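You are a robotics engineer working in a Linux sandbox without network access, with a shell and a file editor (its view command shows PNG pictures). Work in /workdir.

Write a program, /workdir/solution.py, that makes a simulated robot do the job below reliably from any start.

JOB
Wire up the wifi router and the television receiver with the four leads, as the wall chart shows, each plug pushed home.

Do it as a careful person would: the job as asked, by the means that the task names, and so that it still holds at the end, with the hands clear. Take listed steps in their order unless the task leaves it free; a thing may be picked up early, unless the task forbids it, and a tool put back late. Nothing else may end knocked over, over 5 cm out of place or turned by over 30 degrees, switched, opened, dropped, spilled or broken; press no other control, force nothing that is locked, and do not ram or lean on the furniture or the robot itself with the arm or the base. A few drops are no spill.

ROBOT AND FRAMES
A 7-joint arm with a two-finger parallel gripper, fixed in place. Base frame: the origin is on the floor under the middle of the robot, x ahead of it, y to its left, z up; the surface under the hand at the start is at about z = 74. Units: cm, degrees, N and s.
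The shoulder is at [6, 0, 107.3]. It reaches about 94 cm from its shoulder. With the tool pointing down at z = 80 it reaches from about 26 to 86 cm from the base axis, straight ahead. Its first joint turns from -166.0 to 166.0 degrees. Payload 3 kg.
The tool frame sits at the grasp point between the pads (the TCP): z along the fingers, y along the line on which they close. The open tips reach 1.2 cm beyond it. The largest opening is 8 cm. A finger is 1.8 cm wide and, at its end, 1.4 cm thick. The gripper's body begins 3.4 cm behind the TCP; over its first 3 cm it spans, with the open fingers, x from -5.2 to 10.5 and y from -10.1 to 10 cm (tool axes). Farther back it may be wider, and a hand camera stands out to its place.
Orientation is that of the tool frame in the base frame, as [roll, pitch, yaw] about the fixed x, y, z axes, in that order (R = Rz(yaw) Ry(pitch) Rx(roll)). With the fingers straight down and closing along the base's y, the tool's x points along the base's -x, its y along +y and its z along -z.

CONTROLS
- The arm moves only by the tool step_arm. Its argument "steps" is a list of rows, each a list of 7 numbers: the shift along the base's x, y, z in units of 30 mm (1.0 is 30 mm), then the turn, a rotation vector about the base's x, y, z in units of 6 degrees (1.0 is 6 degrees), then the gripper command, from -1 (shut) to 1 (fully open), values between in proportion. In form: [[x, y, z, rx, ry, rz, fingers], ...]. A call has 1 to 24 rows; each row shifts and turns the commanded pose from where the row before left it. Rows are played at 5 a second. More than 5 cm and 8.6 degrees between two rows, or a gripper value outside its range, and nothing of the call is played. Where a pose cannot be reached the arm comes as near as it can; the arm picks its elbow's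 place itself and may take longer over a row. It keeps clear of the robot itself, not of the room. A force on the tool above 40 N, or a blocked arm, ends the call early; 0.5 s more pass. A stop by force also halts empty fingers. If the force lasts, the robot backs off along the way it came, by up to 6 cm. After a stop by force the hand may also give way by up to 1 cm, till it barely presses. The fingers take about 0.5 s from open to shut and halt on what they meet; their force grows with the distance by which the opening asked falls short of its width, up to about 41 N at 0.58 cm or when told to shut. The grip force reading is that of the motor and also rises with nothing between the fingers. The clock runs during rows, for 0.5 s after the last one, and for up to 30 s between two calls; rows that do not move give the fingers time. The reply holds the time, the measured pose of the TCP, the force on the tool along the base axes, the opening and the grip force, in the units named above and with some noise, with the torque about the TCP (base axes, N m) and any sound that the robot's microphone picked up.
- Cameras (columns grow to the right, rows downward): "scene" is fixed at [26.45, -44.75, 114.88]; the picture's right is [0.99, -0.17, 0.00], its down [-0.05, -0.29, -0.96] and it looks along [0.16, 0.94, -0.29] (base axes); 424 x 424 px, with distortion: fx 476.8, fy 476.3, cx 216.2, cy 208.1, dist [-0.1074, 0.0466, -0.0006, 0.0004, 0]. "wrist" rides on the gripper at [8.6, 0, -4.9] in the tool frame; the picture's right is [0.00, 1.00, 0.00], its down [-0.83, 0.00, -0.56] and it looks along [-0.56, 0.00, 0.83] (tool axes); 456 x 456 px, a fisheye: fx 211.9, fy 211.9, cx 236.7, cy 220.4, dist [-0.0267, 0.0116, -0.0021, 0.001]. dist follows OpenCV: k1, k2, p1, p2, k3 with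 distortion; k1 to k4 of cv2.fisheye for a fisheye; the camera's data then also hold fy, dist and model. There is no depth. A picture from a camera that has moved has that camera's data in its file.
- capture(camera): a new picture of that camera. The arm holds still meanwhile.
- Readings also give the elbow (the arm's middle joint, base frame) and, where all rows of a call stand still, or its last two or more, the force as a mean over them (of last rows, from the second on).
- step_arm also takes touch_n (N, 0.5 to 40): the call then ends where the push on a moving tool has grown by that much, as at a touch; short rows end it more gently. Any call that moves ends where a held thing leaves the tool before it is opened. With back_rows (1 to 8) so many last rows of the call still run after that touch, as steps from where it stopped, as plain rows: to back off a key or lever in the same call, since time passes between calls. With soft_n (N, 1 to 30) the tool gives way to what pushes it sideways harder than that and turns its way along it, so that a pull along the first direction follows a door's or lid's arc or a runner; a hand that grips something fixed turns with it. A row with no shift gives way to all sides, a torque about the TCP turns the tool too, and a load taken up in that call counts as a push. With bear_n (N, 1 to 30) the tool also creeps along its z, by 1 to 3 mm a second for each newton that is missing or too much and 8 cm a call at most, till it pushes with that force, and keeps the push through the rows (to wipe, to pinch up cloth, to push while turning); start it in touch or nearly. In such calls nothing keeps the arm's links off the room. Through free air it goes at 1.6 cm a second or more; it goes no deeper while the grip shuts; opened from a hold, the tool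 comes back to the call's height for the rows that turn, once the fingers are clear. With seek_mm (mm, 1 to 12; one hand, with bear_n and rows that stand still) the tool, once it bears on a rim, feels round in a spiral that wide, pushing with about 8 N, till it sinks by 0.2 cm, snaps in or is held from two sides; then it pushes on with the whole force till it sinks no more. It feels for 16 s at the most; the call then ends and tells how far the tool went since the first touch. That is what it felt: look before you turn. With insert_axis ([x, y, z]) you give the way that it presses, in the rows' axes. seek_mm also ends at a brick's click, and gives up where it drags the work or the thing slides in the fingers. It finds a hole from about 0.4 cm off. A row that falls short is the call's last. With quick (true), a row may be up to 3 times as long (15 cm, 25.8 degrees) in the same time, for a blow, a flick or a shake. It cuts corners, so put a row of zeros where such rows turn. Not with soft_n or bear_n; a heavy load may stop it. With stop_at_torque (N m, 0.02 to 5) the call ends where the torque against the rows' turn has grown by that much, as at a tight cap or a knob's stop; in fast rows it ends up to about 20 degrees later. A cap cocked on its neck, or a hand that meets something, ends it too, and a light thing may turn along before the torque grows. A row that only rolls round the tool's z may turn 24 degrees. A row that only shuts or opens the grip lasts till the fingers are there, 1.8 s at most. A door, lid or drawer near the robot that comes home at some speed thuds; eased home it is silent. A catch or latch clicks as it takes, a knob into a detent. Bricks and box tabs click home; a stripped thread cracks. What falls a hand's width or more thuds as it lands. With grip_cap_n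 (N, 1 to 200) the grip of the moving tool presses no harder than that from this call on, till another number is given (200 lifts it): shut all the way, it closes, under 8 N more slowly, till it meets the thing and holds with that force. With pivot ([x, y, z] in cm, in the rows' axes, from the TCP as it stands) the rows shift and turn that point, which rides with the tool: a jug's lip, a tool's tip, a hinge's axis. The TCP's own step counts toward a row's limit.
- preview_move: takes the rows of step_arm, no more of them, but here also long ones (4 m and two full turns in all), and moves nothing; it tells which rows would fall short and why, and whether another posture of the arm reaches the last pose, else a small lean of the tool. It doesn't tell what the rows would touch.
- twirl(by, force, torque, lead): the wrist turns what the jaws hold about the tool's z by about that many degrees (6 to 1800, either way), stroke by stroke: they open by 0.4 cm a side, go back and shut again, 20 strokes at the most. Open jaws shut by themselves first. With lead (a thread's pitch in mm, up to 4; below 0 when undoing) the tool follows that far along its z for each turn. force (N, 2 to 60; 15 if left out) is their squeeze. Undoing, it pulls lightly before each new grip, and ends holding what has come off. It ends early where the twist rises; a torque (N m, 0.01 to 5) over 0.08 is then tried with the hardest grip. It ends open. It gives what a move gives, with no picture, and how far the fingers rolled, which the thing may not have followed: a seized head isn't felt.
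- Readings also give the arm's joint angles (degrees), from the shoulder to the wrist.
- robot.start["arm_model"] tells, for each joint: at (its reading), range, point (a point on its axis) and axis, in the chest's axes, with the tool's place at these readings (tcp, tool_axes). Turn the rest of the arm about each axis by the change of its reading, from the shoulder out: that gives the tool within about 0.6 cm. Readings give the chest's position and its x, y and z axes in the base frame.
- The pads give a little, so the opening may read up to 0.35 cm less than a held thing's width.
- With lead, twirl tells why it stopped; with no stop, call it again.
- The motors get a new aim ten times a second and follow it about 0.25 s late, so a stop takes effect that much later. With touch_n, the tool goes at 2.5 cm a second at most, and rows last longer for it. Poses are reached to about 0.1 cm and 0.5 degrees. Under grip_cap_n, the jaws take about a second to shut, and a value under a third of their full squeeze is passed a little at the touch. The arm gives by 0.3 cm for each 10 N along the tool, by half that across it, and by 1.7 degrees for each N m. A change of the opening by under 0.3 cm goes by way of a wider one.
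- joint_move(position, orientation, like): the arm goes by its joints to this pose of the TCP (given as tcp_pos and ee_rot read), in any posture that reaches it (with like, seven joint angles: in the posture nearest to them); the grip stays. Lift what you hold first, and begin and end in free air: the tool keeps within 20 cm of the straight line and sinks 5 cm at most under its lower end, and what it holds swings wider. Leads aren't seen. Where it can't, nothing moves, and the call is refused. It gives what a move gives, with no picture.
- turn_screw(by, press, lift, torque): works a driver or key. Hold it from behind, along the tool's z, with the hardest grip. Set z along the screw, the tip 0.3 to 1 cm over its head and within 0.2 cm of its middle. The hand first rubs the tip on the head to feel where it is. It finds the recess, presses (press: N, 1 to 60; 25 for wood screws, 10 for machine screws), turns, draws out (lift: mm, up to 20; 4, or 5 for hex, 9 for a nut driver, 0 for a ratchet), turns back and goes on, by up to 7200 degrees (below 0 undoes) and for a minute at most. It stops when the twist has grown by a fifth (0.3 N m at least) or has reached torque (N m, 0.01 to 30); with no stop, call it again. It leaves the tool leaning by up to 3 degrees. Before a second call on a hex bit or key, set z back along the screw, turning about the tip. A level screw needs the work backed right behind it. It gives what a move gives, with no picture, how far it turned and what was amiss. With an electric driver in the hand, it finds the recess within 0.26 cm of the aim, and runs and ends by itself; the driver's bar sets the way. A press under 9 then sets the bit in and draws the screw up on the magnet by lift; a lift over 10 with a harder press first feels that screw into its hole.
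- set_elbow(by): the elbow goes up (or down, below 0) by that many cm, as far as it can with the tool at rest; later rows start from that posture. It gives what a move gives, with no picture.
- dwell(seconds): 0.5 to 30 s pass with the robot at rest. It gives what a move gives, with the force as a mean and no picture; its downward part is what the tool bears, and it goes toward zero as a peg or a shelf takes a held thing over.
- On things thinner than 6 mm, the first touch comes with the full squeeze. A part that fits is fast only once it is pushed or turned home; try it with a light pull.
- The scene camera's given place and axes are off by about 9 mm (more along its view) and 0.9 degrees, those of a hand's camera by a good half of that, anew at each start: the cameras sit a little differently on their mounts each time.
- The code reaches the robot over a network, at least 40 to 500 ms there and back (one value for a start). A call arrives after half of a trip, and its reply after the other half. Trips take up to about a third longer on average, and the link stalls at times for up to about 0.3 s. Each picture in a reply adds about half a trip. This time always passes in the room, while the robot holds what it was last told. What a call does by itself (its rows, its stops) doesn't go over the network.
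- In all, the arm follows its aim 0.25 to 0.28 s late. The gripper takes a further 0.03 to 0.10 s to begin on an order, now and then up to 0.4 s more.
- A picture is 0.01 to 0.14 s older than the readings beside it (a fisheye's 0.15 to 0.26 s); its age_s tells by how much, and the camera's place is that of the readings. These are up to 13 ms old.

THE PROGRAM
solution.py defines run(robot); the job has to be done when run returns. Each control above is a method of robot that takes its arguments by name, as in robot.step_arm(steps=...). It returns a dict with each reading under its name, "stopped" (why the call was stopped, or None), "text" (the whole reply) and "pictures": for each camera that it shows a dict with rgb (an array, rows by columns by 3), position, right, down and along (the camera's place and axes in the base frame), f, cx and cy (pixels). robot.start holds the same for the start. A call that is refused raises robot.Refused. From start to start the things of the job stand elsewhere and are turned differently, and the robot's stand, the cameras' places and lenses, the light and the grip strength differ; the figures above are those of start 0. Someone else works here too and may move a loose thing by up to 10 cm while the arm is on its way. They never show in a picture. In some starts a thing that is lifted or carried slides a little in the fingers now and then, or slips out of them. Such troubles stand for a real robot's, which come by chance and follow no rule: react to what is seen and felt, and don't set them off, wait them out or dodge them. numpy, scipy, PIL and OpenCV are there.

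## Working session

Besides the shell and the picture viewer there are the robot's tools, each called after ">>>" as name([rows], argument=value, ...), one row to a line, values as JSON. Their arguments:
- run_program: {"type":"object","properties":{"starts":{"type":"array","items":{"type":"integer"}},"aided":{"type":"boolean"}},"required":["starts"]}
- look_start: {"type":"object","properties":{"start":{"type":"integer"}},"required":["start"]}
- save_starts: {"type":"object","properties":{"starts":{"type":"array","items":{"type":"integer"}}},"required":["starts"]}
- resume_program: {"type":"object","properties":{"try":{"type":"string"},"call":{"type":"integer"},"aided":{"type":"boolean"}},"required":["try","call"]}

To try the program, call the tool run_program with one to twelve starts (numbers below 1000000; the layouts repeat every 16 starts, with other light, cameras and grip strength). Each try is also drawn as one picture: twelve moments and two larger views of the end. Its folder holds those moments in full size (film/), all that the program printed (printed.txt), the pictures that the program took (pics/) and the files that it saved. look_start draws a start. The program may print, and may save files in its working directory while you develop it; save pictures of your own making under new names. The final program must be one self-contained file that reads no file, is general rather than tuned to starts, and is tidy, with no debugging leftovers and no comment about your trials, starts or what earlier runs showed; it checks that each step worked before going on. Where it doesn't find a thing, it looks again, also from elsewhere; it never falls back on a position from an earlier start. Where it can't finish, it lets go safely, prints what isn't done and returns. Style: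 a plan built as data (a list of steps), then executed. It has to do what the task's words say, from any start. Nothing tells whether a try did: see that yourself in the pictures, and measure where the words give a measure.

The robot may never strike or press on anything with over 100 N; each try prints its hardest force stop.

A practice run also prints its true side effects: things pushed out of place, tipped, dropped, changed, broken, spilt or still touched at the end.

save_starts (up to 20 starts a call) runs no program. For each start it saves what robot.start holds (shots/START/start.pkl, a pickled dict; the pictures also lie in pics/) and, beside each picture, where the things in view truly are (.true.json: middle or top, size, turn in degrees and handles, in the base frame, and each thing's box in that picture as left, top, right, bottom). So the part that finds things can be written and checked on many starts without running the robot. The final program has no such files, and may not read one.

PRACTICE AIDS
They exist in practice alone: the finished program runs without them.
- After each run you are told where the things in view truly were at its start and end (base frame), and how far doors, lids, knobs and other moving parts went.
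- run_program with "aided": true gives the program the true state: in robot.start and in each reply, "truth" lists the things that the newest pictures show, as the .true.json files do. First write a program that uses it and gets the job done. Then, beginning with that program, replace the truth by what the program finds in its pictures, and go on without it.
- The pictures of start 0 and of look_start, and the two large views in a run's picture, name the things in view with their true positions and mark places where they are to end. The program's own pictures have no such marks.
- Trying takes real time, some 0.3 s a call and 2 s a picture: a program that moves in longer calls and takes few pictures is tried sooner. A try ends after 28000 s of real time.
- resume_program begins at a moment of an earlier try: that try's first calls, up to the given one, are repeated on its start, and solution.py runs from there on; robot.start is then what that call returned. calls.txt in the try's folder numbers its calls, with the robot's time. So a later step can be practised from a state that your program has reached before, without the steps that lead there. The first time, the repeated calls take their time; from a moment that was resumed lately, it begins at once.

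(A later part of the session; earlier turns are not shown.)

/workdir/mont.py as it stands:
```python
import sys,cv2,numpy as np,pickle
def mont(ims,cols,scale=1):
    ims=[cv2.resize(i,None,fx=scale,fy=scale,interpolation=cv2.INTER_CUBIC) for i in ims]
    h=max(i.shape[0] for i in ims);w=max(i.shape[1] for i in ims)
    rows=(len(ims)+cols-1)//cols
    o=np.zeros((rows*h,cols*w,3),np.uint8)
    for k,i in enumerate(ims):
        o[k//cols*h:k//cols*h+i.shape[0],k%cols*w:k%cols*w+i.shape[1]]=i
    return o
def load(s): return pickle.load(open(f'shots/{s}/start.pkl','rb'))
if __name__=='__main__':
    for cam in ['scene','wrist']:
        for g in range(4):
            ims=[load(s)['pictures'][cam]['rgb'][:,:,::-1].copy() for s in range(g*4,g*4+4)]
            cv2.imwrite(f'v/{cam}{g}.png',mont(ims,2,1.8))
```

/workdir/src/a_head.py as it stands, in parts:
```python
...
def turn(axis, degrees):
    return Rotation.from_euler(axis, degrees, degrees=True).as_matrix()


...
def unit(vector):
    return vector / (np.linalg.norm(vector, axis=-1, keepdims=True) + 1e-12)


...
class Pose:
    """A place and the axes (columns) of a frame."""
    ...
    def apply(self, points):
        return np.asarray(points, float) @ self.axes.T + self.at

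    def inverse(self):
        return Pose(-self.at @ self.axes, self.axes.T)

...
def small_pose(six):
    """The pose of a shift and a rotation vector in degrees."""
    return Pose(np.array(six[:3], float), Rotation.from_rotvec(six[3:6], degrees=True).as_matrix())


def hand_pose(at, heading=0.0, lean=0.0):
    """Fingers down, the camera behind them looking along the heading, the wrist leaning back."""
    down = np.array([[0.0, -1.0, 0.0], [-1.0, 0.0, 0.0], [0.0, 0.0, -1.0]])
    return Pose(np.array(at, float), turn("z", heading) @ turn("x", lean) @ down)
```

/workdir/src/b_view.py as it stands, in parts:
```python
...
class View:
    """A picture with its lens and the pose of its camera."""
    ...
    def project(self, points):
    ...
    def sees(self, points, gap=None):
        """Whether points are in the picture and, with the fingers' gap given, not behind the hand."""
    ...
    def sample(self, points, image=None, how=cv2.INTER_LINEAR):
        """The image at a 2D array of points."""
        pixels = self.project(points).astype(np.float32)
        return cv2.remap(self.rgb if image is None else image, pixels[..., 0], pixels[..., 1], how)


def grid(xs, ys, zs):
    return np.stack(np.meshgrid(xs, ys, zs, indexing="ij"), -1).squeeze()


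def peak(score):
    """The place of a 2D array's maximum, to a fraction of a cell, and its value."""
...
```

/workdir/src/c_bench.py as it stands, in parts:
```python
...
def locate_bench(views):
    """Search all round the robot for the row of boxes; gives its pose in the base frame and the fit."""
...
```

View /workdir/v/a.png

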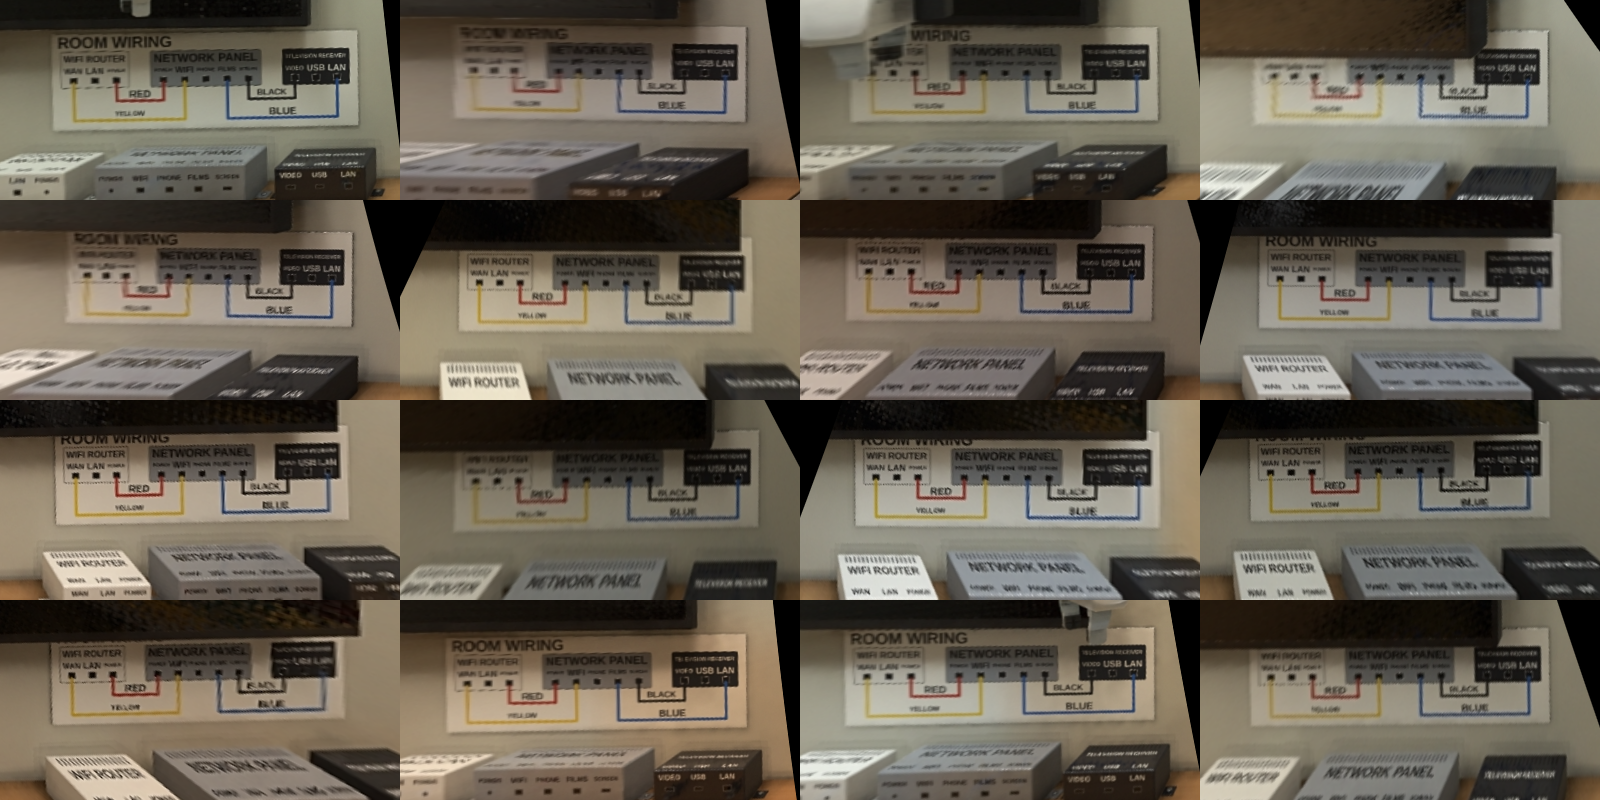

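```bash
cd /workdir; cat >> src/c_bench.py <<'E'
CELL = 0.05


def socket_likeness(view, name, reach, depth=0.0):
    """How much each place (x, z) within reach of a socket's own looks like that socket."""
    x, kind = SOCKETS[name]
    width, height = MOUTHS[kind]
    half_x, half_z, margin = 25, 19, int(round(reach / CELL))
    across, up = np.abs(grid(np.arange(-half_x, half_x + 1), np.arange(-half_z, half_z + 1), 0)[..., :2]
                        * CELL).transpose(2, 0, 1)
    beyond = np.hypot(across, up) - width / 2 if kind == "power" else np.maximum(across - width / 2, up - height / 2)
    outlined = name.startswith("receiver")
    pattern = np.exp(-(beyond / 0.07) ** 2) if outlined else np.clip(0.5 + beyond / CELL, 0, 1)
    ray = np.array([x, depth, SOCKET_Z]) - view.pose.at
    blur = 0.7 * np.linalg.norm(ray) / view.lens["f"] / CELL
    pattern = ndimage.gaussian_filter(pattern, blur * np.hypot(ray[[0, 2]], ray[1]) / ray[1], mode="nearest")
    points = grid(x + CELL * np.arange(-half_x - margin, half_x + margin + 1), depth,
                  SOCKET_Z + CELL * np.arange(-half_z - margin, half_z + margin + 1))
    patch = view.sample(points, view.rgb.mean(2), cv2.INTER_CUBIC)
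    return cv2.matchTemplate(patch, pattern.astype(np.float32), cv2.TM_CCOEFF_NORMED)


def match_socket_row(view):
    """The shift of the whole row of sockets from where it is thought to be, and how well it fits."""
    best, reach = (0.0, np.zeros(3)), 6.0
    margin = int(round(reach / CELL))
    for depth in np.arange(-5.0, 5.1, 0.5):
        maps = [socket_likeness(view, name, reach, depth)[:, margin - 35:margin + 36]
                for name in SOCKETS if not name.startswith("receiver")]
        place, fit = peak(np.mean([ndimage.maximum_filter(m, 5) + m for m in maps], 0) / 2)
        if fit > best[0]:
            best = fit, np.array([(place[0] - margin) * CELL, depth, (place[1] - 35) * CELL])
    return best[1], best[0]


def find_sockets(view, reach, gap):
    """The pixel of each socket that shows clearly."""
    found = {}
    for name, (x, _) in SOCKETS.items():
        centre = np.array([x, 0.0, SOCKET_Z])
        ray = centre - view.pose.at
        around = centre + grid([-1.2, 0, 1.2], 0, [-0.9, 0.9]).reshape(-1, 3)
        if np.linalg.norm(ray) > 32 or unit(ray)[1] < 0.55 or not view.sees(around, gap).all():
            continue
        place, fit = peak(socket_likeness(view, name, reach))
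        if fit > (0.55 if name.startswith("receiver") else 0.75):
            aside, up = place * CELL - reach
            found[name] = view.project(centre + [aside, 0.0, up])
    return found


def fit_bench(sightings, bench):
    """Fit the bench's pose and the hand camera's seat to sockets seen in views (base frame)."""
    def poses(values):
        return bench @ small_pose([*values[:3], 0, 0, values[3]]), small_pose(values[4:])

    def misfit(values):
        frame, seat = poses(values)
        errors = [(replace(view, pose=view.pose @ seat).project(
            frame.apply([[SOCKETS[name][0], 0.0, SOCKET_Z] for name in found])) - list(found.values())).ravel()
            for view, found in sightings]
        expected = [(frame.at[2] - ROUGH_DESK_Z) / 1.0, *(values[4:7] / 0.8), *(values[7:] / 0.8)]
        return np.concatenate([*errors, 0.3 * np.array(expected)])

    result = least_squares(misfit, np.zeros(10), loss="soft_l1", f_scale=0.4)
    return *poses(result.x), float(np.median(np.abs(result.fun[:-7])))


E
cat > src/e_arm.py <<'E'
# ---------------------------------------------------------------------------------- the arm

class Arm:
    """The robot, spoken to in the bench frame."""

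    def __init__(self, robot):
        self.robot = robot
        self.reading = robot.start
        self.bench = small_pose(np.zeros(6))
        self.seat = small_pose(np.zeros(6))
        self.aim = self.measured()
        self.opening = 8.0

    def measured(self):
        return Pose(np.array(self.reading["tcp_pos"], float), turn("xyz", self.reading["ee_rot"]))

    @property
    def pose(self):
        return self.bench.inverse() @ self.measured()

    @property
    def force(self):
        return np.array(self.reading.get("mean force", self.reading["force"]), float) @ self.bench.axes

    @property
    def gap(self):
        return float(self.reading["finger_gap"])

    def row(self, shift=(0, 0, 0), twist=(0, 0, 0)):
        return [float(v) for v in (*np.divide(shift, 3.0), *np.divide(twist, 6.0), self.opening / 4.0 - 1.0)]

    def play(self, rows, **options):
        """Play rows; False if the robot ended them early."""
        for first in range(0, len(rows), 24):
            self.reading = self.robot.step_arm(steps=rows[first:first + 24], **options)
            if self.reading["stopped"]:
                self.aim = self.measured()
                return False
        return True

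    def rows_to(self, poses, pace):
        rows = []
        for pose in poses:
            goal = self.bench @ pose
            shift = goal.at - self.aim.at
            twist = Rotation.from_matrix(goal.axes @ self.aim.axes.T).as_rotvec(degrees=True)
            count = int(max(1, np.ceil(np.linalg.norm(shift) / pace), np.ceil(np.linalg.norm(twist) / 7.0)))
            rows += [self.row(shift / count, twist / count)] * count
            self.aim = goal
        return rows

    def move(self, *poses, pace=3.5, rest=3, **options):
        """Go through the poses in straight lines, at so many cm a row, and settle."""
        rows = self.rows_to(poses, pace)
        return self.play(rows + [self.row()] * rest, **options)

    def set_fingers(self, opening):
        self.opening = float(np.clip(opening, 0.0, 8.0))
        self.play([self.row()] * 2)

    def raw_view(self):
        return View.of(self.robot.capture(camera="wrist")["pictures"]["wrist"], self.measured())

    def in_bench(self, raw):
        into = self.bench.inverse()
        return replace(raw, pose=into @ raw.pose @ self.seat, hand=into @ raw.hand)

    def look(self):
        return self.in_bench(self.raw_view())


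E
cat > shim.py <<'E'


# ---- development recorder
import pickle as _pk, time as _tm
class _Rec:
    def __init__(s,robot,replay=None,upto=0):
        s._r=robot; s.log=[]; s.Refused=robot.Refused if robot is not None else Exception
        s.old=replay; s.upto=upto
        s.start=replay[0][2] if replay else robot.start
        s._add('start',{},s.start)
    def _add(s,name,k,r):
        q=dict(r)
        q['pictures']={c:{**p,'rgb':cv2.imencode('.png',np.asarray(p['rgb']))[1]} for c,p in r.get('pictures',{}).items()}
        s.log.append((name,k,q))
    def __getattr__(s,name):
        def call(**k):
            i=len(s.log)
            if s.old and i<=s.upto:
                assert s.old[i][0]==name,(i,name,s.old[i][0]); r=s.old[i][2]
            else: r=getattr(s._r,name)(**k)
            s._add(name,k,r)
            if 'truth' in r: s.truth=r['truth']
            return r
        return call
def _load(path):
    L=_pk.load(open(path,'rb'))
    for _,_,r in L:
        for p in r['pictures'].values(): p['rgb']=cv2.imdecode(p['rgb'],cv2.IMREAD_UNCHANGED)
    return L
_REPLAY=None
_run=run
def run(robot):
    rec=_Rec(robot,_load(_REPLAY[0]),_REPLAY[1]) if _REPLAY else _Rec(robot)
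    try: _run(rec)
    finally: _pk.dump(rec.log,open('rec.pkl','wb'))
E
cat > x_cal.py <<'E'
CALIBRATION_POSES = [
    ((-14, -12, 12), 35, 0), ((-26, -7, 8.5), 0, 12), ((-14, -12, 12), -35, 25), ((0, -7, 8.5), 0, 12),
    ((14, -12, 12), 35, 25), ((26, -7, 8.5), 0, 12), ((14, -12, 12), -35, 0)]
def calibrate(arm):
    robot=arm.robot
    views=[View.of(robot.start['pictures']['scene']),View.of(robot.start['pictures']['wrist'],arm.measured())]
    arm.bench,fit=locate_bench(views); print('fit',fit,arm.bench.at)
    here=arm.pose
    arm.move(hand_pose((here.at[0],-18,max(here.at[2],24))),hand_pose((0,-15,16),0,15))
    raw=arm.raw_view(); shift,fit=match_socket_row(arm.in_bench(raw)); print('row',shift,fit)
    arm.bench=arm.bench@small_pose([*shift,0,0,0])
    sightings=[]
    for k,p in enumerate([None]+CALIBRATION_POSES):
        if p: arm.move(hand_pose(*p)); raw=arm.raw_view()
        found=find_sockets(arm.in_bench(raw),1.5 if k<3 else .7,arm.gap)
        if found: sightings.append((raw,found))
        arm.bench,arm.seat,err=fit_bench(sightings,arm.bench)
        print(len(found),arm.bench.at.round(3),np.degrees(np.arctan2(arm.bench.axes[1,0],arm.bench.axes[0,0])).round(2),arm.seat.at.round(3),Rotation.from_matrix(arm.seat.axes).as_rotvec(degrees=True).round(2),round(err,3))
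    return sightings
E
cat > x_run.py <<'E'
def run(robot):
    arm=Arm(robot); calibrate(arm)
    for x in (22,0,-22):
        arm.move(hand_pose((x,-10,18),0,0)); arm.look()
    arm.move(hand_pose((0,-10,18),0,22)); arm.look()
E
cat src/*.py x_cal.py x_run.py shim.py > solution.py
```

```text
(no output)
```

>>> run_program(starts=[0,1,2,3,4,5,6,7], aided=true)

```text
start 0: the program ran to its end; ended at 39 s after 24 calls; force stops 0; side effects: none; picture: runs/006_start0/film.png
truly, at the start (base frame, cm): yellow lead middle [37.5, 17.7, 74.2]; yellow plug middle [33.2, 35.0, 74.7], turned -33.0 degrees; yellow plug middle [55.0, 20.9, 74.7], turned -33.0 degrees; blue lead middle [12.2, 48.8, 74.3]; blue plug middle [11.0, 66.6, 74.7], turned -43.0 degrees; blue plug middle [30.0, 48.8, 74.7], turned -43.0 degrees; red lead middle [17.0, 49.5, 74.3]; red plug middle [16.4, 59.7, 74.6], turned -29.0 degrees; red plug middle [26.0, 54.4, 74.6], turned -29.0 degrees; black lead middle [36.8, 22.7, 74.3]; black plug middle [42.7, 31.0, 74.6], turned -68.0 degrees; black plug middle [46.8, 20.8, 74.6], turned -68.0 degrees
truly, at the end (base frame, cm): yellow lead middle [37.5, 17.7, 74.2]; yellow plug middle [33.2, 35.0, 74.7], turned -33.0 degrees; yellow plug middle [55.0, 20.9, 74.7], turned -33.0 degrees; blue lead middle [12.2, 48.8, 74.3]; blue plug middle [11.0, 66.6, 74.7], turned -43.0 degrees; blue plug middle [30.0, 48.8, 74.7], turned -43.0 degrees; red lead middle [17.0, 49.5, 74.3]; red plug middle [16.4, 59.7, 74.6], turned -29.0 degrees; red plug middle [26.0, 54.4, 74.6], turned -29.0 degrees; black lead middle [36.8, 22.7, 74.3]; black plug middle [42.7, 31.0, 74.6], turned -68.0 degrees; black plug middle [46.8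, 20.8, 74.6], turned -68.0 degrees
fit 0.8686465310396367 [42.95508653 49.9903679  74.        ]
row [ 0.83426474 -2.5         1.35286226] 0.9166937
5 [42.039 47.789 74.634] -45.9 [ 0.001 -0.287  0.246] [ 0.14 -0.44 -0.52] 0.037
6 [42.173 48.058 74.577] -45.62 [ 0.106 -0.057  0.502] [ 0.33 -0.45 -0.66] 0.025
5 [42.161 48.205 74.391] -45.31 [-0.084 -0.098  0.623] [ 0.45  0.1  -0.94] 0.085
5 [42.213 48.209 74.133] -45.23 [-0.103 -0.29   0.863] [ 0.36  0.03 -1.  ] 0.12
5 [42.26  48.191 74.021] -45.13 [-0.103 -0.403  0.958] [ 0.29 -0.05 -1.03] 0.119
5 [42.296 48.204 73.946] -45.06 [-0.132 -0.442  1.019] [ 0.3   0.   -1.06] 0.116
5 [42.295 48.203 73.949] -45.06 [-0.125 -0.441  1.02 ] [ 0.29 -0.01 -1.06] 0.097
5 [42.29  48.208 73.97 ] -45.06 [-0.118 -0.418  1.01 ] [ 0.31 -0.01 -1.06] 0.082

start 1: the program ran to its end; ended at 39 s after 24 calls; force stops 0; side effects: none; picture: runs/006_start1/film.png
truly, at the start (base frame, cm): yellow lead middle [52.1, 13.1, 74.3]; yellow plug middle [48.7, 30.5, 74.7], turned -36.0 degrees; yellow plug middle [69.8, 15.3, 74.7], turned -36.0 degrees; blue lead middle [28.1, 27.5, 73.3]; blue plug middle [20.5, 43.6, 74.7], turned -22.0 degrees; blue plug middle [44.6, 33.8, 74.7], turned -22.0 degrees; red lead middle [28.8, 37.4, 74.3]; red plug middle [28.5, 47.6, 74.6], turned -31.0 degrees; red plug middle [38.0, 42.0, 74.6], turned -31.0 degrees; black lead middle [58.5, 17.9, 74.3]; black plug middle [57.1, 28.0, 74.6], turned -25.0 degrees; black plug middle [67.1, 23.4, 74.6], turned -25.0 degrees
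truly, at the end (base frame, cm): yellow lead middle [52.1, 13.1, 74.3]; yellow plug middle [48.7, 30.5, 74.7], turned -36.0 degrees; yellow plug middle [69.8, 15.3, 74.7], turned -36.0 degrees; blue lead middle [28.1, 27.5, 73.3]; blue plug middle [20.5, 43.6, 74.7], turned -22.0 degrees; blue plug middle [44.6, 33.8, 74.7], turned -22.0 degrees; red lead middle [28.8, 37.4, 74.3]; red plug middle [28.5, 47.6, 74.6], turned -31.0 degrees; red plug middle [38.0, 42.0, 74.6], turned -31.0 degrees; black lead middle [58.5, 17.9, 74.3]; black plug middle [57.1, 28.0, 74.6], turned -25.0 degrees; black plug middle [67.1, 23.4, 74.6], turned -25.0 degrees
fit 0.8711381298283044 [53.95432893 45.71904756 74.        ]
row [-0.43356279 -1.5         0.29590404] 0.961737
5 [52.516 44.801 74.226] -44.54 [-0.    -0.108  0.094] [0.06 0.03 0.04] 0.027
6 [52.647 44.984 74.176] -44.64 [0.071 0.102 0.285] [ 0.28 -0.04  0.09] 0.018
5 [52.901 44.724 74.044] -45.18 [-0.187 -0.109  0.385] [ 0.06 -0.27  0.41] 0.072
5 [52.826 44.758 74.281] -45.13 [-0.11  -0.008  0.213] [-0.04 -0.28  0.34] 0.098
5 [52.839 44.772 74.257] -45.01 [-0.125 -0.061  0.241] [-0.12 -0.26  0.28] 0.114
6 [52.895 44.721 74.05 ] -45.03 [-0.205 -0.197  0.378] [-0.08 -0.24  0.28] 0.102
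5 [52.905 44.712 74.024] -44.99 [-0.195 -0.223  0.401] [-0.09 -0.28  0.27] 0.118
6 [52.907 44.713 74.032] -44.99 [-0.194 -0.198  0.397] [-0.04 -0.28  0.28] 0.111

start 2: the program ran to its end; ended at 40 s after 24 calls; force stops 0; side effects: none; picture: runs/006_start2/film.png
truly, at the start (base frame, cm): yellow lead middle [41.7, 28.1, 74.3]; yellow plug middle [45.1, 45.6, 74.7], turned -58.0 degrees; yellow plug middle [58.9, 23.6, 74.7], turned -58.0 degrees; blue lead middle [21.8, 46.9, 74.3]; blue plug middle [20.6, 64.9, 74.7], turned -43.0 degrees; blue plug middle [39.4, 47.0, 74.7], turned -44.0 degrees; red lead middle [20.6, 45.4, 74.6]; red plug middle [19.1, 55.6, 74.6], turned -24.0 degrees; red plug middle [29.5, 50.7, 74.6], turned -26.0 degrees; black lead middle [48.2, 28.5, 74.3]; black plug middle [50.8, 38.4, 74.6], turned -47.0 degrees; black plug middle [58.3, 30.3, 74.6], turned -47.0 degrees
truly, at the end (base frame, cm): yellow lead middle [41.7, 28.1, 74.3]; yellow plug middle [45.1, 45.6, 74.7], turned -58.0 degrees; yellow plug middle [58.9, 23.6, 74.7], turned -58.0 degrees; blue lead middle [21.8, 46.9, 74.3]; blue plug middle [20.6, 64.9, 74.7], turned -43.0 degrees; blue plug middle [39.4, 47.0, 74.7], turned -44.0 degrees; red lead middle [20.6, 45.4, 74.6]; red plug middle [19.1, 55.6, 74.6], turned -24.0 degrees; red plug middle [29.5, 50.7, 74.6], turned -26.0 degrees; black lead middle [48.2, 28.5, 74.3]; black plug middle [50.8, 38.4, 74.6], turned -47.0 degrees; black plug middle [58.3, 30.3, 74.6], turned -47.0 degrees
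fit 0.8661547347515316 [45.99772721 53.28300859 74.        ]
row [ 0.98820032 -1.         -0.23978042] 0.77317256
5 [46.248 52.066 73.82 ] -45.09 [-0.     0.086 -0.075] [-0.04  0.07  0.08] 0.022
5 [45.867 51.717 73.822] -45.01 [-0.07  -0.269 -0.462] [-0.08  0.22  0.03] 0.016
5 [45.901 51.739 73.748] -44.99 [-0.2   -0.297 -0.41 ] [-0.07  0.43 -0.01] 0.053
5 [45.86  51.765 73.853] -44.93 [-0.149 -0.277 -0.471] [-0.17  0.41 -0.08] 0.064
5 [45.806 51.799 74.046] -44.97 [-0.075 -0.124 -0.601] [-0.14  0.36 -0.04] 0.054
6 [45.837 51.774 73.951] -44.97 [-0.112 -0.198 -0.536] [-0.17  0.36 -0.04] 0.073
5 [45.836 51.768 73.973] -44.99 [-0.093 -0.176 -0.54 ] [-0.16  0.31 -0.01] 0.103
5 [45.843 51.75  73.916] -44.98 [-0.109 -0.22  -0.506] [-0.14  0.31 -0.02] 0.111

start 3: the program ran to its end; ended at 45 s after 24 calls; force stops 0; side effects: none; picture: runs/006_start3/film.png
truly, at the start (base frame, cm): yellow lead middle [31.4, 16.3, 74.2]; yellow plug middle [28.7, 33.9, 74.7], turned -38.0 degrees; yellow plug middle [49.1, 17.8, 74.7], turned -38.0 degrees; blue lead middle [5.7, 44.4, 74.3]; blue plug middle [7.2, 62.2, 74.7], turned -52.0 degrees; blue plug middle [23.3, 41.7, 74.7], turned -52.0 degrees; red lead middle [15.2, 46.4, 74.3]; red plug middle [16.1, 56.6, 74.6], turned -38.0 degrees; red plug middle [24.8, 49.8, 74.6], turned -38.0 degrees; black lead middle [37.1, 21.8, 74.3]; black plug middle [37.4, 32.0, 74.6], turned -35.0 degrees; black plug middle [46.5, 25.8, 74.6], turned -35.0 degrees
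truly, at the end (base frame, cm): yellow lead middle [31.4, 16.3, 74.2]; yellow plug middle [28.7, 33.9, 74.7], turned -38.0 degrees; yellow plug middle [49.1, 17.8, 74.7], turned -38.0 degrees; blue lead middle [5.7, 44.4, 74.3]; blue plug middle [7.2, 62.2, 74.7], turned -52.0 degrees; blue plug middle [23.3, 41.7, 74.7], turned -52.0 degrees; red lead middle [15.2, 46.4, 74.3]; red plug middle [16.1, 56.6, 74.6], turned -38.0 degrees; red plug middle [24.8, 49.8, 74.6], turned -38.0 degrees; black lead middle [37.1, 21.8, 74.3]; black plug middle [37.4, 32.0, 74.6], turned -35.0 degrees; black plug middle [46.5, 25.8, 74.6], turned -35.0 degrees
fit 0.9007183594997275 [35.36244584 47.7903679  74.        ]
row [-0.1993155   0.5        -0.61635758] 0.9643126
5 [35.467 48.347 73.677] -45.0 [-0.001  0.154 -0.132] [-0.09  0.17  0.2 ] 0.036
6 [35.254 48.137 73.704] -45.11 [-0.019 -0.109 -0.379] [-0.26  0.21  0.24] 0.029
5 [35.258 48.208 73.62 ] -45.0 [-0.132 -0.112 -0.315] [-0.2   0.49  0.14] 0.04
6 [35.087 48.294 74.002] -45.0 [ 0.074  0.11  -0.579] [-0.28  0.42  0.13] 0.081
5 [35.105 48.274 73.967] -44.99 [ 0.066  0.083 -0.55 ] [-0.28  0.4   0.15] 0.073
6 [35.087 48.285 74.019] -45.02 [ 0.094  0.124 -0.595] [-0.28  0.36  0.15] 0.083
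5 [35.093 48.281 74.006] -45.01 [ 0.091  0.111 -0.584] [-0.28  0.36  0.15] 0.075
5 [35.095 48.284 74.023] -45.0 [ 0.095  0.137 -0.591] [-0.25  0.35  0.16] 0.082

start 4: the program ran to its end; ended at 47 s after 24 calls; force stops 0; side effects: none; picture: runs/006_start4/film.png
truly, at the start (base frame, cm): yellow lead middle [34.2, 28.5, 74.3]; yellow plug middle [35.1, 46.2, 74.7], turned -49.0 degrees; yellow plug middle [52.0, 26.5, 74.7], turned -49.0 degrees; blue lead middle [12.9, 54.6, 74.3]; blue plug middle [13.2, 72.5, 74.7], turned -48.0 degrees; blue plug middle [30.7, 53.2, 74.7], turned -48.0 degrees; red lead middle [13.0, 62.1, 74.3]; red plug middle [18.9, 70.5, 74.6], turned -68.0 degrees; red plug middle [23.0, 60.3, 74.6], turned -68.0 degrees; black lead middle [37.1, 32.1, 74.3]; black plug middle [42.6, 40.7, 74.6], turned -65.0 degrees; black plug middle [47.3, 30.8, 74.6], turned -65.0 degrees
truly, at the end (base frame, cm): yellow lead middle [34.2, 28.5, 74.3]; yellow plug middle [35.1, 46.2, 74.7], turned -49.0 degrees; yellow plug middle [52.0, 26.5, 74.7], turned -49.0 degrees; blue lead middle [12.9, 54.6, 74.3]; blue plug middle [13.2, 72.5, 74.7], turned -48.0 degrees; blue plug middle [30.7, 53.2, 74.7], turned -48.0 degrees; red lead middle [13.0, 62.1, 74.3]; red plug middle [18.9, 70.5, 74.6], turned -68.0 degrees; red plug middle [23.0, 60.3, 74.6], turned -68.0 degrees; black lead middle [37.1, 32.1, 74.3]; black plug middle [42.6, 40.7, 74.6], turned -65.0 degrees; black plug middle [47.3, 30.8, 74.6], turned -65.0 degrees
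fit 0.8767890082915933 [42.39772721 55.93300859 74.        ]
row [-0.14586496  0.         -0.41926253] 0.79137284
5 [42.098 55.801 73.788] -45.13 [-0.     0.102 -0.088] [-0.05 -0.2  -0.24] 0.035
6 [42.216 55.324 73.942] -45.03 [-0.373 -0.136 -0.393] [-0.41 -0.29 -0.27] 0.037
5 [42.238 55.344 73.873] -45.01 [-0.467 -0.148 -0.345] [-0.36 -0.12 -0.29] 0.046
5 [42.222 55.358 73.882] -44.97 [-0.442 -0.171 -0.333] [-0.42 -0.15 -0.34] 0.065
5 [42.201 55.357 73.96 ] -45.04 [-0.413 -0.096 -0.385] [-0.39 -0.18 -0.28] 0.076
6 [42.221 55.376 73.934] -44.99 [-0.422 -0.103 -0.364] [-0.39 -0.16 -0.31] 0.083
5 [42.215 55.374 73.967] -45.03 [-0.402 -0.073 -0.382] [-0.38 -0.19 -0.28] 0.073
5 [42.208 55.383 74.   ] -45.03 [-0.387 -0.036 -0.398] [-0.35 -0.2  -0.27] 0.073

start 5: the program ran to its end; ended at 54 s after 24 calls; force stops 0; side effects: none; picture: runs/006_start5/film.png
truly, at the start (base frame, cm): yellow lead middle [46.3, 26.0, 74.3]; yellow plug middle [47.6, 43.7, 74.7], turned -51.0 degrees; yellow plug middle [64.0, 23.5, 74.7], turned -51.0 degrees; blue lead middle [20.1, 42.8, 74.3]; blue plug middle [23.0, 60.4, 74.7], turned -56.0 degrees; blue plug middle [37.4, 38.7, 74.7], turned -56.0 degrees; red lead middle [22.6, 43.7, 74.3]; red plug middle [23.5, 53.9, 74.6], turned -38.0 degrees; red plug middle [32.2, 47.2, 74.6], turned -38.0 degrees; black lead middle [41.4, 24.7, 74.7]; black plug middle [46.2, 33.7, 74.7], turned -61.0 degrees; black plug middle [51.5, 24.1, 74.7], turned -60.0 degrees
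truly, at the end (base frame, cm): yellow lead middle [46.3, 26.0, 74.3]; yellow plug middle [47.6, 43.7, 74.7], turned -51.0 degrees; yellow plug middle [64.0, 23.5, 74.7], turned -51.0 degrees; blue lead middle [20.1, 42.8, 74.3]; blue plug middle [23.0, 60.4, 74.7], turned -56.0 degrees; blue plug middle [37.4, 38.7, 74.7], turned -56.0 degrees; red lead middle [22.6, 43.7, 74.3]; red plug middle [23.5, 53.9, 74.6], turned -38.0 degrees; red plug middle [32.2, 47.2, 74.6], turned -38.0 degrees; black lead middle [41.4, 24.7, 74.7]; black plug middle [46.2, 33.7, 74.7], turned -61.0 degrees; black plug middle [51.5, 24.1, 74.7], turned -60.0 degrees
fit 0.881850727775862 [47.3403679 48.2903679 74.       ]
row [1.70442019 0.5        0.43797271] 0.81949574
5 [49.212 47.816 74.154] -44.86 [ 0.    -0.074  0.064] [0.05 0.14 0.17] 0.028
6 [49.283 48.21  74.133] -45.16 [0.334 0.014 0.312] [-0.17 -0.02  0.35] 0.037
5 [49.285 48.274 74.06 ] -45.05 [0.266 0.028 0.361] [-0.08  0.18  0.28] 0.049
5 [49.309 48.273 73.887] -45.02 [ 0.256 -0.095  0.517] [-0.11  0.14  0.25] 0.07
5 [49.277 48.288 73.98 ] -45.03 [ 0.266 -0.029  0.46 ] [-0.11  0.18  0.27] 0.091
5 [49.274 48.311 74.03 ] -45.01 [0.285 0.003 0.429] [-0.14  0.18  0.26] 0.099
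5 [49.277 48.308 74.019] -44.98 [ 0.291 -0.014  0.447] [-0.16  0.15  0.25] 0.099
6 [49.272 48.295 73.975] -44.98 [ 0.281 -0.04   0.472] [-0.11  0.17  0.24] 0.121

start 6: the program ran to its end; ended at 43 s after 24 calls; force stops 0; side effects: none; picture: runs/006_start6/film.png
truly, at the start (base frame, cm): yellow lead middle [27.6, 25.0, 74.1]; yellow plug middle [27.5, 42.7, 74.7], turned -47.0 degrees; yellow plug middle [45.4, 23.8, 74.7], turned -46.0 degrees; blue lead middle [13.9, 42.3, 74.3]; blue plug middle [14.2, 60.1, 74.7], turned -48.0 degrees; blue plug middle [31.6, 40.8, 74.7], turned -48.0 degrees; red lead middle [16.5, 54.1, 74.3]; red plug middle [20.1, 64.2, 74.6], turned -54.0 degrees; red plug middle [26.5, 55.2, 74.6], turned -54.0 degrees; black lead middle [34.1, 35.1, 74.3]; black plug middle [37.6, 45.3, 74.6], turned -56.0 degrees; black plug middle [43.7, 36.2, 74.6], turned -56.0 degrees
truly, at the end (base frame, cm): yellow lead middle [27.6, 25.0, 74.1]; yellow plug middle [27.5, 42.7, 74.7], turned -47.0 degrees; yellow plug middle [45.4, 23.8, 74.7], turned -46.0 degrees; blue lead middle [13.9, 42.3, 74.3]; blue plug middle [14.2, 60.1, 74.7], turned -48.0 degrees; blue plug middle [31.6, 40.8, 74.7], turned -48.0 degrees; red lead middle [16.5, 54.1, 74.3]; red plug middle [20.1, 64.2, 74.6], turned -54.0 degrees; red plug middle [26.5, 55.2, 74.6], turned -54.0 degrees; black lead middle [34.1, 35.1, 74.3]; black plug middle [37.6, 45.3, 74.6], turned -56.0 degrees; black plug middle [43.7, 36.2, 74.6], turned -56.0 degrees
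fit 0.8736600072971072 [33.4411255  58.44696962 74.        ]
row [ 3.66947264 -0.5         0.03619214] 0.96027905
5 [35.803 55.407 74.014] -45.03 [-0.    -0.007  0.006] [ 0.   -0.2  -0.23] 0.044
5 [34.956 55.574 73.826] -44.66 [ 0.601 -0.43  -0.217] [ 0.1  -0.01 -0.43] 0.042
4 [35.114 55.386 73.727] -45.1 [ 0.464 -0.574 -0.147] [-0.05 -0.21 -0.16] 0.058
6 [35.078 55.405 73.855] -45.07 [ 0.483 -0.538 -0.256] [-0.14 -0.16 -0.22] 0.051
5 [35.068 55.421 73.912] -45.01 [ 0.494 -0.507 -0.291] [-0.16 -0.16 -0.23] 0.058
6 [35.089 55.427 73.862] -44.98 [ 0.476 -0.533 -0.256] [-0.15 -0.14 -0.25] 0.06
4 [35.092 55.422 73.856] -44.97 [ 0.482 -0.541 -0.247] [-0.15 -0.16 -0.26] 0.071
5 [35.089 55.426 73.877] -44.97 [ 0.493 -0.517 -0.256] [-0.13 -0.17 -0.25] 0.085

start 7: the program ran to its end; ended at 41 s after 24 calls; force stops 0; side effects: none; picture: runs/006_start7/film.png
truly, at the start (base frame, cm): yellow lead middle [41.7, 11.1, 74.3]; yellow plug middle [41.0, 28.4, 74.7], turned -47.0 degrees; yellow plug middle [60.1, 10.8, 74.7], turned -49.0 degrees; blue lead middle [16.2, 37.6, 74.3]; blue plug middle [14.3, 55.3, 74.7], turned -41.0 degrees; blue plug middle [34.0, 38.4, 74.7], turned -41.0 degrees; red lead middle [22.3, 34.1, 74.3]; red plug middle [18.9, 43.7, 74.6], turned -13.0 degrees; red plug middle [29.6, 41.2, 74.6], turned -13.0 degrees; black lead middle [39.8, 12.5, 74.4]; black plug middle [40.8, 22.5, 74.6], turned -39.0 degrees; black plug middle [49.1, 16.3, 74.6], turned -35.0 degrees
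truly, at the end (base frame, cm): yellow lead middle [41.7, 11.1, 74.3]; yellow plug middle [41.0, 28.4, 74.7], turned -47.0 degrees; yellow plug middle [60.1, 10.8, 74.7], turned -49.0 degrees; blue lead middle [16.2, 37.6, 74.3]; blue plug middle [14.3, 55.3, 74.7], turned -41.0 degrees; blue plug middle [34.0, 38.4, 74.7], turned -41.0 degrees; red lead middle [22.3, 34.1, 74.3]; red plug middle [18.9, 43.7, 74.6], turned -13.0 degrees; red plug middle [29.6, 41.2, 74.6], turned -13.0 degrees; black lead middle [39.8, 12.5, 74.4]; black plug middle [40.8, 22.5, 74.6], turned -39.0 degrees; black plug middle [49.1, 16.3, 74.6], turned -35.0 degrees
fit 0.8429891000016769 [45.04772721 37.51244584 74.        ]
row [ 0.03427385 -0.5         0.44215709] 0.91334414
5 [45.296 37.439 74.051] -45.16 [-0.    -0.025  0.022] [-0.   -0.42 -0.5 ] 0.051
6 [45.638 37.772 74.16 ] -45.02 [0.073 0.166 0.332] [-0.41 -0.55 -0.53] 0.026
5 [45.656 37.743 74.152] -45.06 [0.047 0.121 0.34 ] [-0.48 -0.57 -0.53] 0.035
5 [45.689 37.741 74.124] -44.96 [0.004 0.042 0.37 ] [-0.59 -0.55 -0.64] 0.056
5 [45.67  37.748 74.188] -44.98 [0.019 0.095 0.328] [-0.58 -0.55 -0.61] 0.064
6 [45.738 37.699 73.959] -44.99 [-0.07  -0.057  0.483] [-0.56 -0.53 -0.62] 0.08
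5 [45.733 37.698 73.982] -45.0 [-0.058 -0.038  0.476] [-0.56 -0.55 -0.61] 0.08
5 [45.732 37.704 74.002] -45.0 [-0.052 -0.013  0.467] [-0.54 -0.56 -0.6 ] 0.074
```

```bash
cd /workdir; df -h . | tail -1; cat > dev.py <<'E'
import glob,json,sys,pickle,io,contextlib
from mont import mont
def loadsrc(*extra):
    g={}
    code=''.join(open(f).read() for f in sorted(glob.glob('/workdir/src/*.py')))+''.join(open(f).read() for f in extra)
    exec(compile(code,'src','exec'),g); return g
import cv2,numpy as np
def loadrec(path):
    L=pickle.load(open(path+'/rec.pkl','rb'))
    for _,_,r in L:
        for p in r['pictures'].values(): p['rgb']=cv2.imdecode(p['rgb'],cv2.IMREAD_UNCHANGED)
    return L
class Replay:
    Refused=KeyError
    def __init__(s,L): s.L=L; s.i=0; s.start=L[0][2]
    def __getattr__(s,name):
        def call(**k):
            s.i+=1
            if s.i>=len(s.L): raise StopIteration
            assert s.L[s.i][0]==name,(s.i,name,s.L[s.i][0]); return s.L[s.i][2]
        return call
def bgr(rgb,gain=1): return np.clip(rgb[:,:,::-1]*gain,0,255).astype(np.uint8).copy()
E
cat > mkviews.py <<'E'
from dev import *
globals().update(loadsrc('x_cal.py'))
D={}
for path in sys.argv[1:]:
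    L=loadrec(path); rb=Replay(L); arm=Arm(rb)
    with contextlib.redirect_stdout(io.StringIO()): calibrate(arm)
    vs=[]
    for name,k,r in L:
        if name=='capture':
            if 'wrist' in r['pictures']:
                v=arm.in_bench(arm.raw_view.__func__(type('A',(),{'robot':type('R',(),{'capture':lambda s,camera:r})(),'measured':arm.measured})()) if 0 else View.of(r['pictures']['wrist'],arm.measured()))
                vs.append(dict(rgb=v.rgb.astype(np.uint8),lens=v.lens,pose=(v.pose.at,v.pose.axes),hand=(v.hand.at,v.hand.axes),gap=arm.gap,truth=r.get('truth')))
        elif 'tcp_pos' in r: arm.reading=r
    pickle.dump(dict(views=vs,bench=(arm.bench.at,arm.bench.axes)),open(path+'/views.pkl','wb'))
E
python3 mkviews.py runs/006_start*; cat >> dev.py <<'E'
def loadviews(g,path):
    d=pickle.load(open(path+'/views.pkl','rb')); B=g['Pose'](*d['bench']); out=[]
    for v in d['views']:
        T=[(t['name'].split()[0],B.inverse().apply(t['centre']),None if t.get('yaw') is None else t['yaw']+45,t.get('tilt')) for t in v['truth'] or [] if 'plug' in t['name']]
        out.append((g['View'](v['rgb'].astype(np.float32),v['lens'],g['Pose'](*v['pose']),g['Pose'](*v['hand'])),v['gap'],T))
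    return out
E
cat > t_col.py <<'E'
from dev import *
g=loadsrc(); globals().update(g)
ims=[]
for s in range(8):
    V=loadviews(g,f'runs/006_start{s}'); out={}
    for v,gap,T in V[-4:-1]:
        pts=grid(np.arange(-40,40,1.),np.arange(-27,-3,1.),0); ok=v.sees(pts,gap)
        w=np.median(np.log(v.sample(pts)[ok]+10),0)
        for c,p,yaw,_ in T:
            if np.linalg.norm(p-v.pose.at)<30:
                f=np.log(v.sample((p+[0,0,.6])[None,None])[0,0]+10)-w
                out.setdefault(c,[]).append([f[1],f[0]-f[1],f[2]-f[1]])
    print(s,np.exp(w).round(),{c:np.mean(o,0).round(2).tolist() for c,o in out.items()})
    ims.append(bgr(V[-3][0].rgb))
ims.append(bgr(V[-1][0].rgb))
cv2.imwrite('v/a.png',mont(ims,3))
E
python3 t_col.py
```

```text
/dev/vda        252G  1.5G   80G   2% /
0 [132.  95.  62.] {'yellow': [0.36000001430511475, -0.07999999821186066, -0.9300000071525574], 'black': [-0.7699999809265137, -0.25, 0.3400000035762787], 'blue': [-0.20999999344348907, -0.7799999713897705, 0.9100000262260437], 'red': [-0.7300000190734863, 0.7900000214576721, 0.2199999988079071]}
1 [127.  99.  71.] {'yellow': [0.38999998569488525, -0.07999999821186066, -0.9399999976158142], 'black': [-0.9599999785423279, -0.25999999046325684, 0.36000001430511475], 'blue': [-0.2199999988079071, -0.6499999761581421, 0.8700000047683716], 'red': [-0.5899999737739563, 0.699999988079071, 0.27000001072883606]}
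2 [129.  98.  67.] {'yellow': [0.25, -0.07999999821186066, -1.0299999713897705], 'black': [-0.9300000071525574, -0.25, 0.3499999940395355], 'blue': [-0.4399999976158142, -0.7799999713897705, 0.8700000047683716], 'red': [-0.6600000262260437, 0.7099999785423279, 0.2199999988079071]}
3 [127. 106.  75.] {'yellow': [0.3799999952316284, -0.07999999821186066, -0.9100000262260437], 'black': [-0.9399999976158142, -0.23000000417232513, 0.3499999940395355], 'blue': [-0.25999999046325684, -0.7300000190734863, 0.8999999761581421], 'red': [-0.8199999928474426, 0.8299999833106995, 0.20999999344348907]}
4 [142. 106.  74.] {'yellow': [0.27000001072883606, -0.07999999821186066, -0.9800000190734863], 'black': [-0.8799999952316284, -0.25, 0.3400000035762787], 'blue': [-0.20999999344348907, -0.7699999809265137, 0.9100000262260437], 'red': [-0.699999988079071, 0.8100000023841858, 0.2199999988079071]}
5 [127.  94.  63.] {'yellow': [0.25, -0.07999999821186066, -1.2000000476837158], 'black': [-0.7799999713897705, -0.23999999463558197, 0.3499999940395355], 'blue': [-0.2199999988079071, -0.7200000286102295, 0.8899999856948853], 'red': [-0.6100000143051147, 0.7400000095367432, 0.23999999463558197]}
6 [121.  93.  66.] {'yellow': [0.3700000047683716, -0.07999999821186066, -0.8999999761581421], 'blue': [-0.2199999988079071, -0.7599999904632568, 0.9100000262260437], 'black': [-1.0, -0.25, 0.36000001430511475], 'red': [-0.8199999928474426, 0.8500000238418579, 0.23000000417232513]}
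7 [123. 101.  73.] {'yellow': [0.3700000047683716, -0.07000000029802322, -1.0199999809265137], 'black': [-0.7300000190734863, -0.23000000417232513, 0.3400000035762787], 'blue': [-0.27000001072883606, -0.7699999809265137, 0.8999999761581421], 'red': [-0.7200000286102295, 0.75, 0.2199999988079071]}
```

View /workdir/v/a.png

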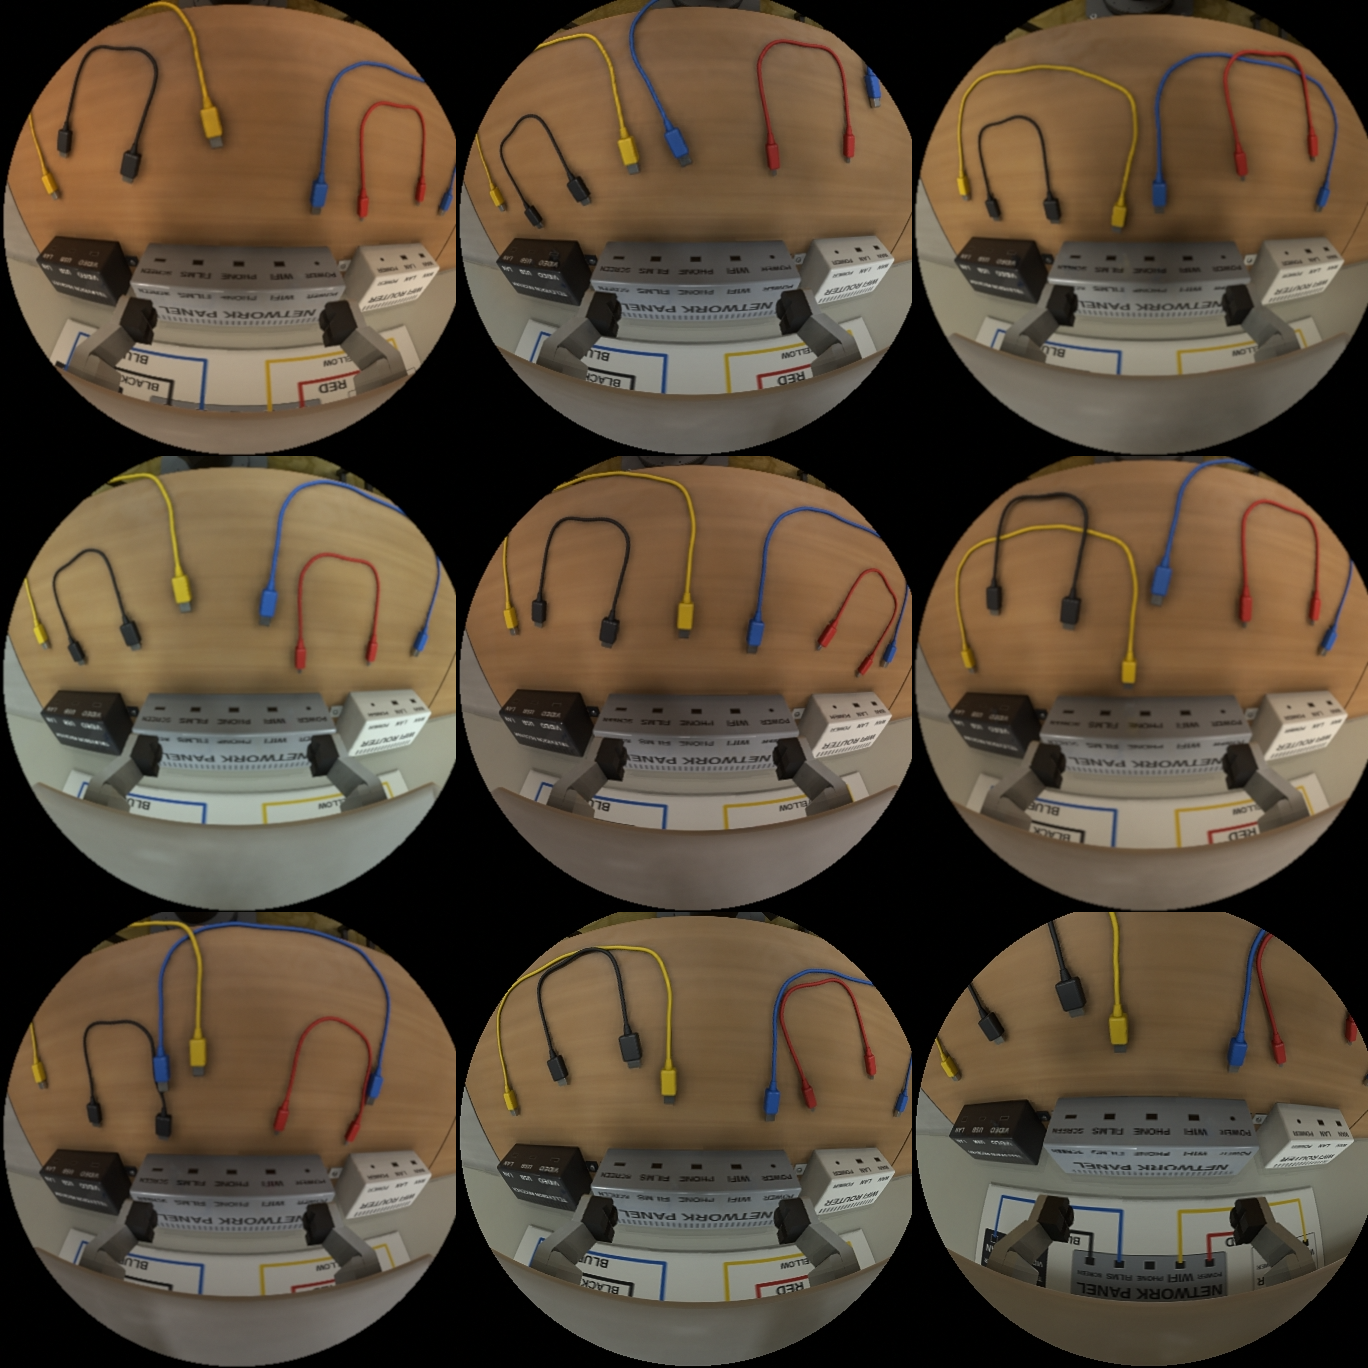

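```bash
cd /workdir; cat > src/d_leads.py <<'E'
# ---------------------------------------------------------------------------------- the leads

@dataclass(frozen=True)
class PlugShape:
    """A plug's frame is in the middle of its body: x across, y toward the nose, z up."""
    width: float
    height: float
    length: float
    nose_length: float
    nose_width: float
    nose_height: float

    @property
    def tip(self):
        return np.array([0.0, self.length / 2 + self.nose_length, 0.0])


SHAPES = {"network": PlugShape(1.6, 1.5, 3.0, 1.2, 1.2, 0.8),
          "power": PlugShape(1.3, 1.3, 3.0, 0.95, 0.55, 0.55),
          "video": PlugShape(2.1, 1.3, 3.0, 0.9, 1.4, 0.45)}
LEADS = {"red": "power", "black": "video", "yellow": "network", "blue": "network"}
BOOT_LENGTH = 1.2
DESK_FRONT_Y = -29.0


def desk_tone(view, gap):
    """The desk's log colour in a picture, which tells the light."""
    points = grid(np.arange(-43, 43, 0.7), np.arange(DESK_FRONT_Y + 2, -1, 0.7), 0)
    ray = points - view.pose.at
    weight = view.sees(points, gap) / np.linalg.norm(ray, axis=-1) ** 2
    logs = np.log(view.sample(points) + 10.0).reshape(-1, 3)
    order = np.argsort(logs, axis=0)
    middle = (np.cumsum(weight.ravel()[order], 0) < weight.sum() / 2).sum(0)
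    return np.take_along_axis(logs, order, 0)[np.minimum(middle, len(logs) - 1), range(3)]


def colour_masks(rgb, tone):
    """For each lead, how far each pixel has its colour, from 0 to 1."""
    logs = np.log(np.maximum(rgb, 0.0) + 10.0) - tone
    light, redder, bluer = logs.mean(-1), logs[..., 0] - logs[..., 1], logs[..., 2] - logs[..., 1]
    cold = bluer - redder

    def over(value, limit, width):
        return np.clip(0.5 + (value - limit) / width, 0.0, 1.0).astype(np.float32)

    masks = {"red": over(redder + 0.35 * bluer, 0.36, 0.4),
             "yellow": over(-bluer - 0.5 * redder, 0.42, 0.45) * over(-redder, -0.35, 0.2),
             "blue": over(cold, 1.02, 0.45)}
    masks["black"] = over(cold - 0.45 * light, 0.55, 0.35) * over(-light, 0.12, 0.25) * (1 - over(cold, 0.95, 0.3))
    return masks


E
cat > t_col.py <<'E'
from dev import *
g=loadsrc(); globals().update(g)
ims=[]
for s,k in [(0,7),(1,6),(6,5),(7,8),(3,7),(5,7)]:
    V=loadviews(g,f'runs/006_start{s}'); v,gap,T=V[k]
    m=colour_masks(v.rgb,desk_tone(v,gap))
    o=sum(m[c][...,None]*np.array(col) for c,col in dict(red=(0,0,255),yellow=(0,255,255),blue=(255,80,0),black=(0,200,0)).items())
    ims+= [bgr(v.rgb,1.3)[:330],np.clip(o,0,255).astype(np.uint8)[:330]]
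cv2.imwrite('v/a.png',mont(ims,4))
E
python3 t_col.py
```

```text
(no output)
```

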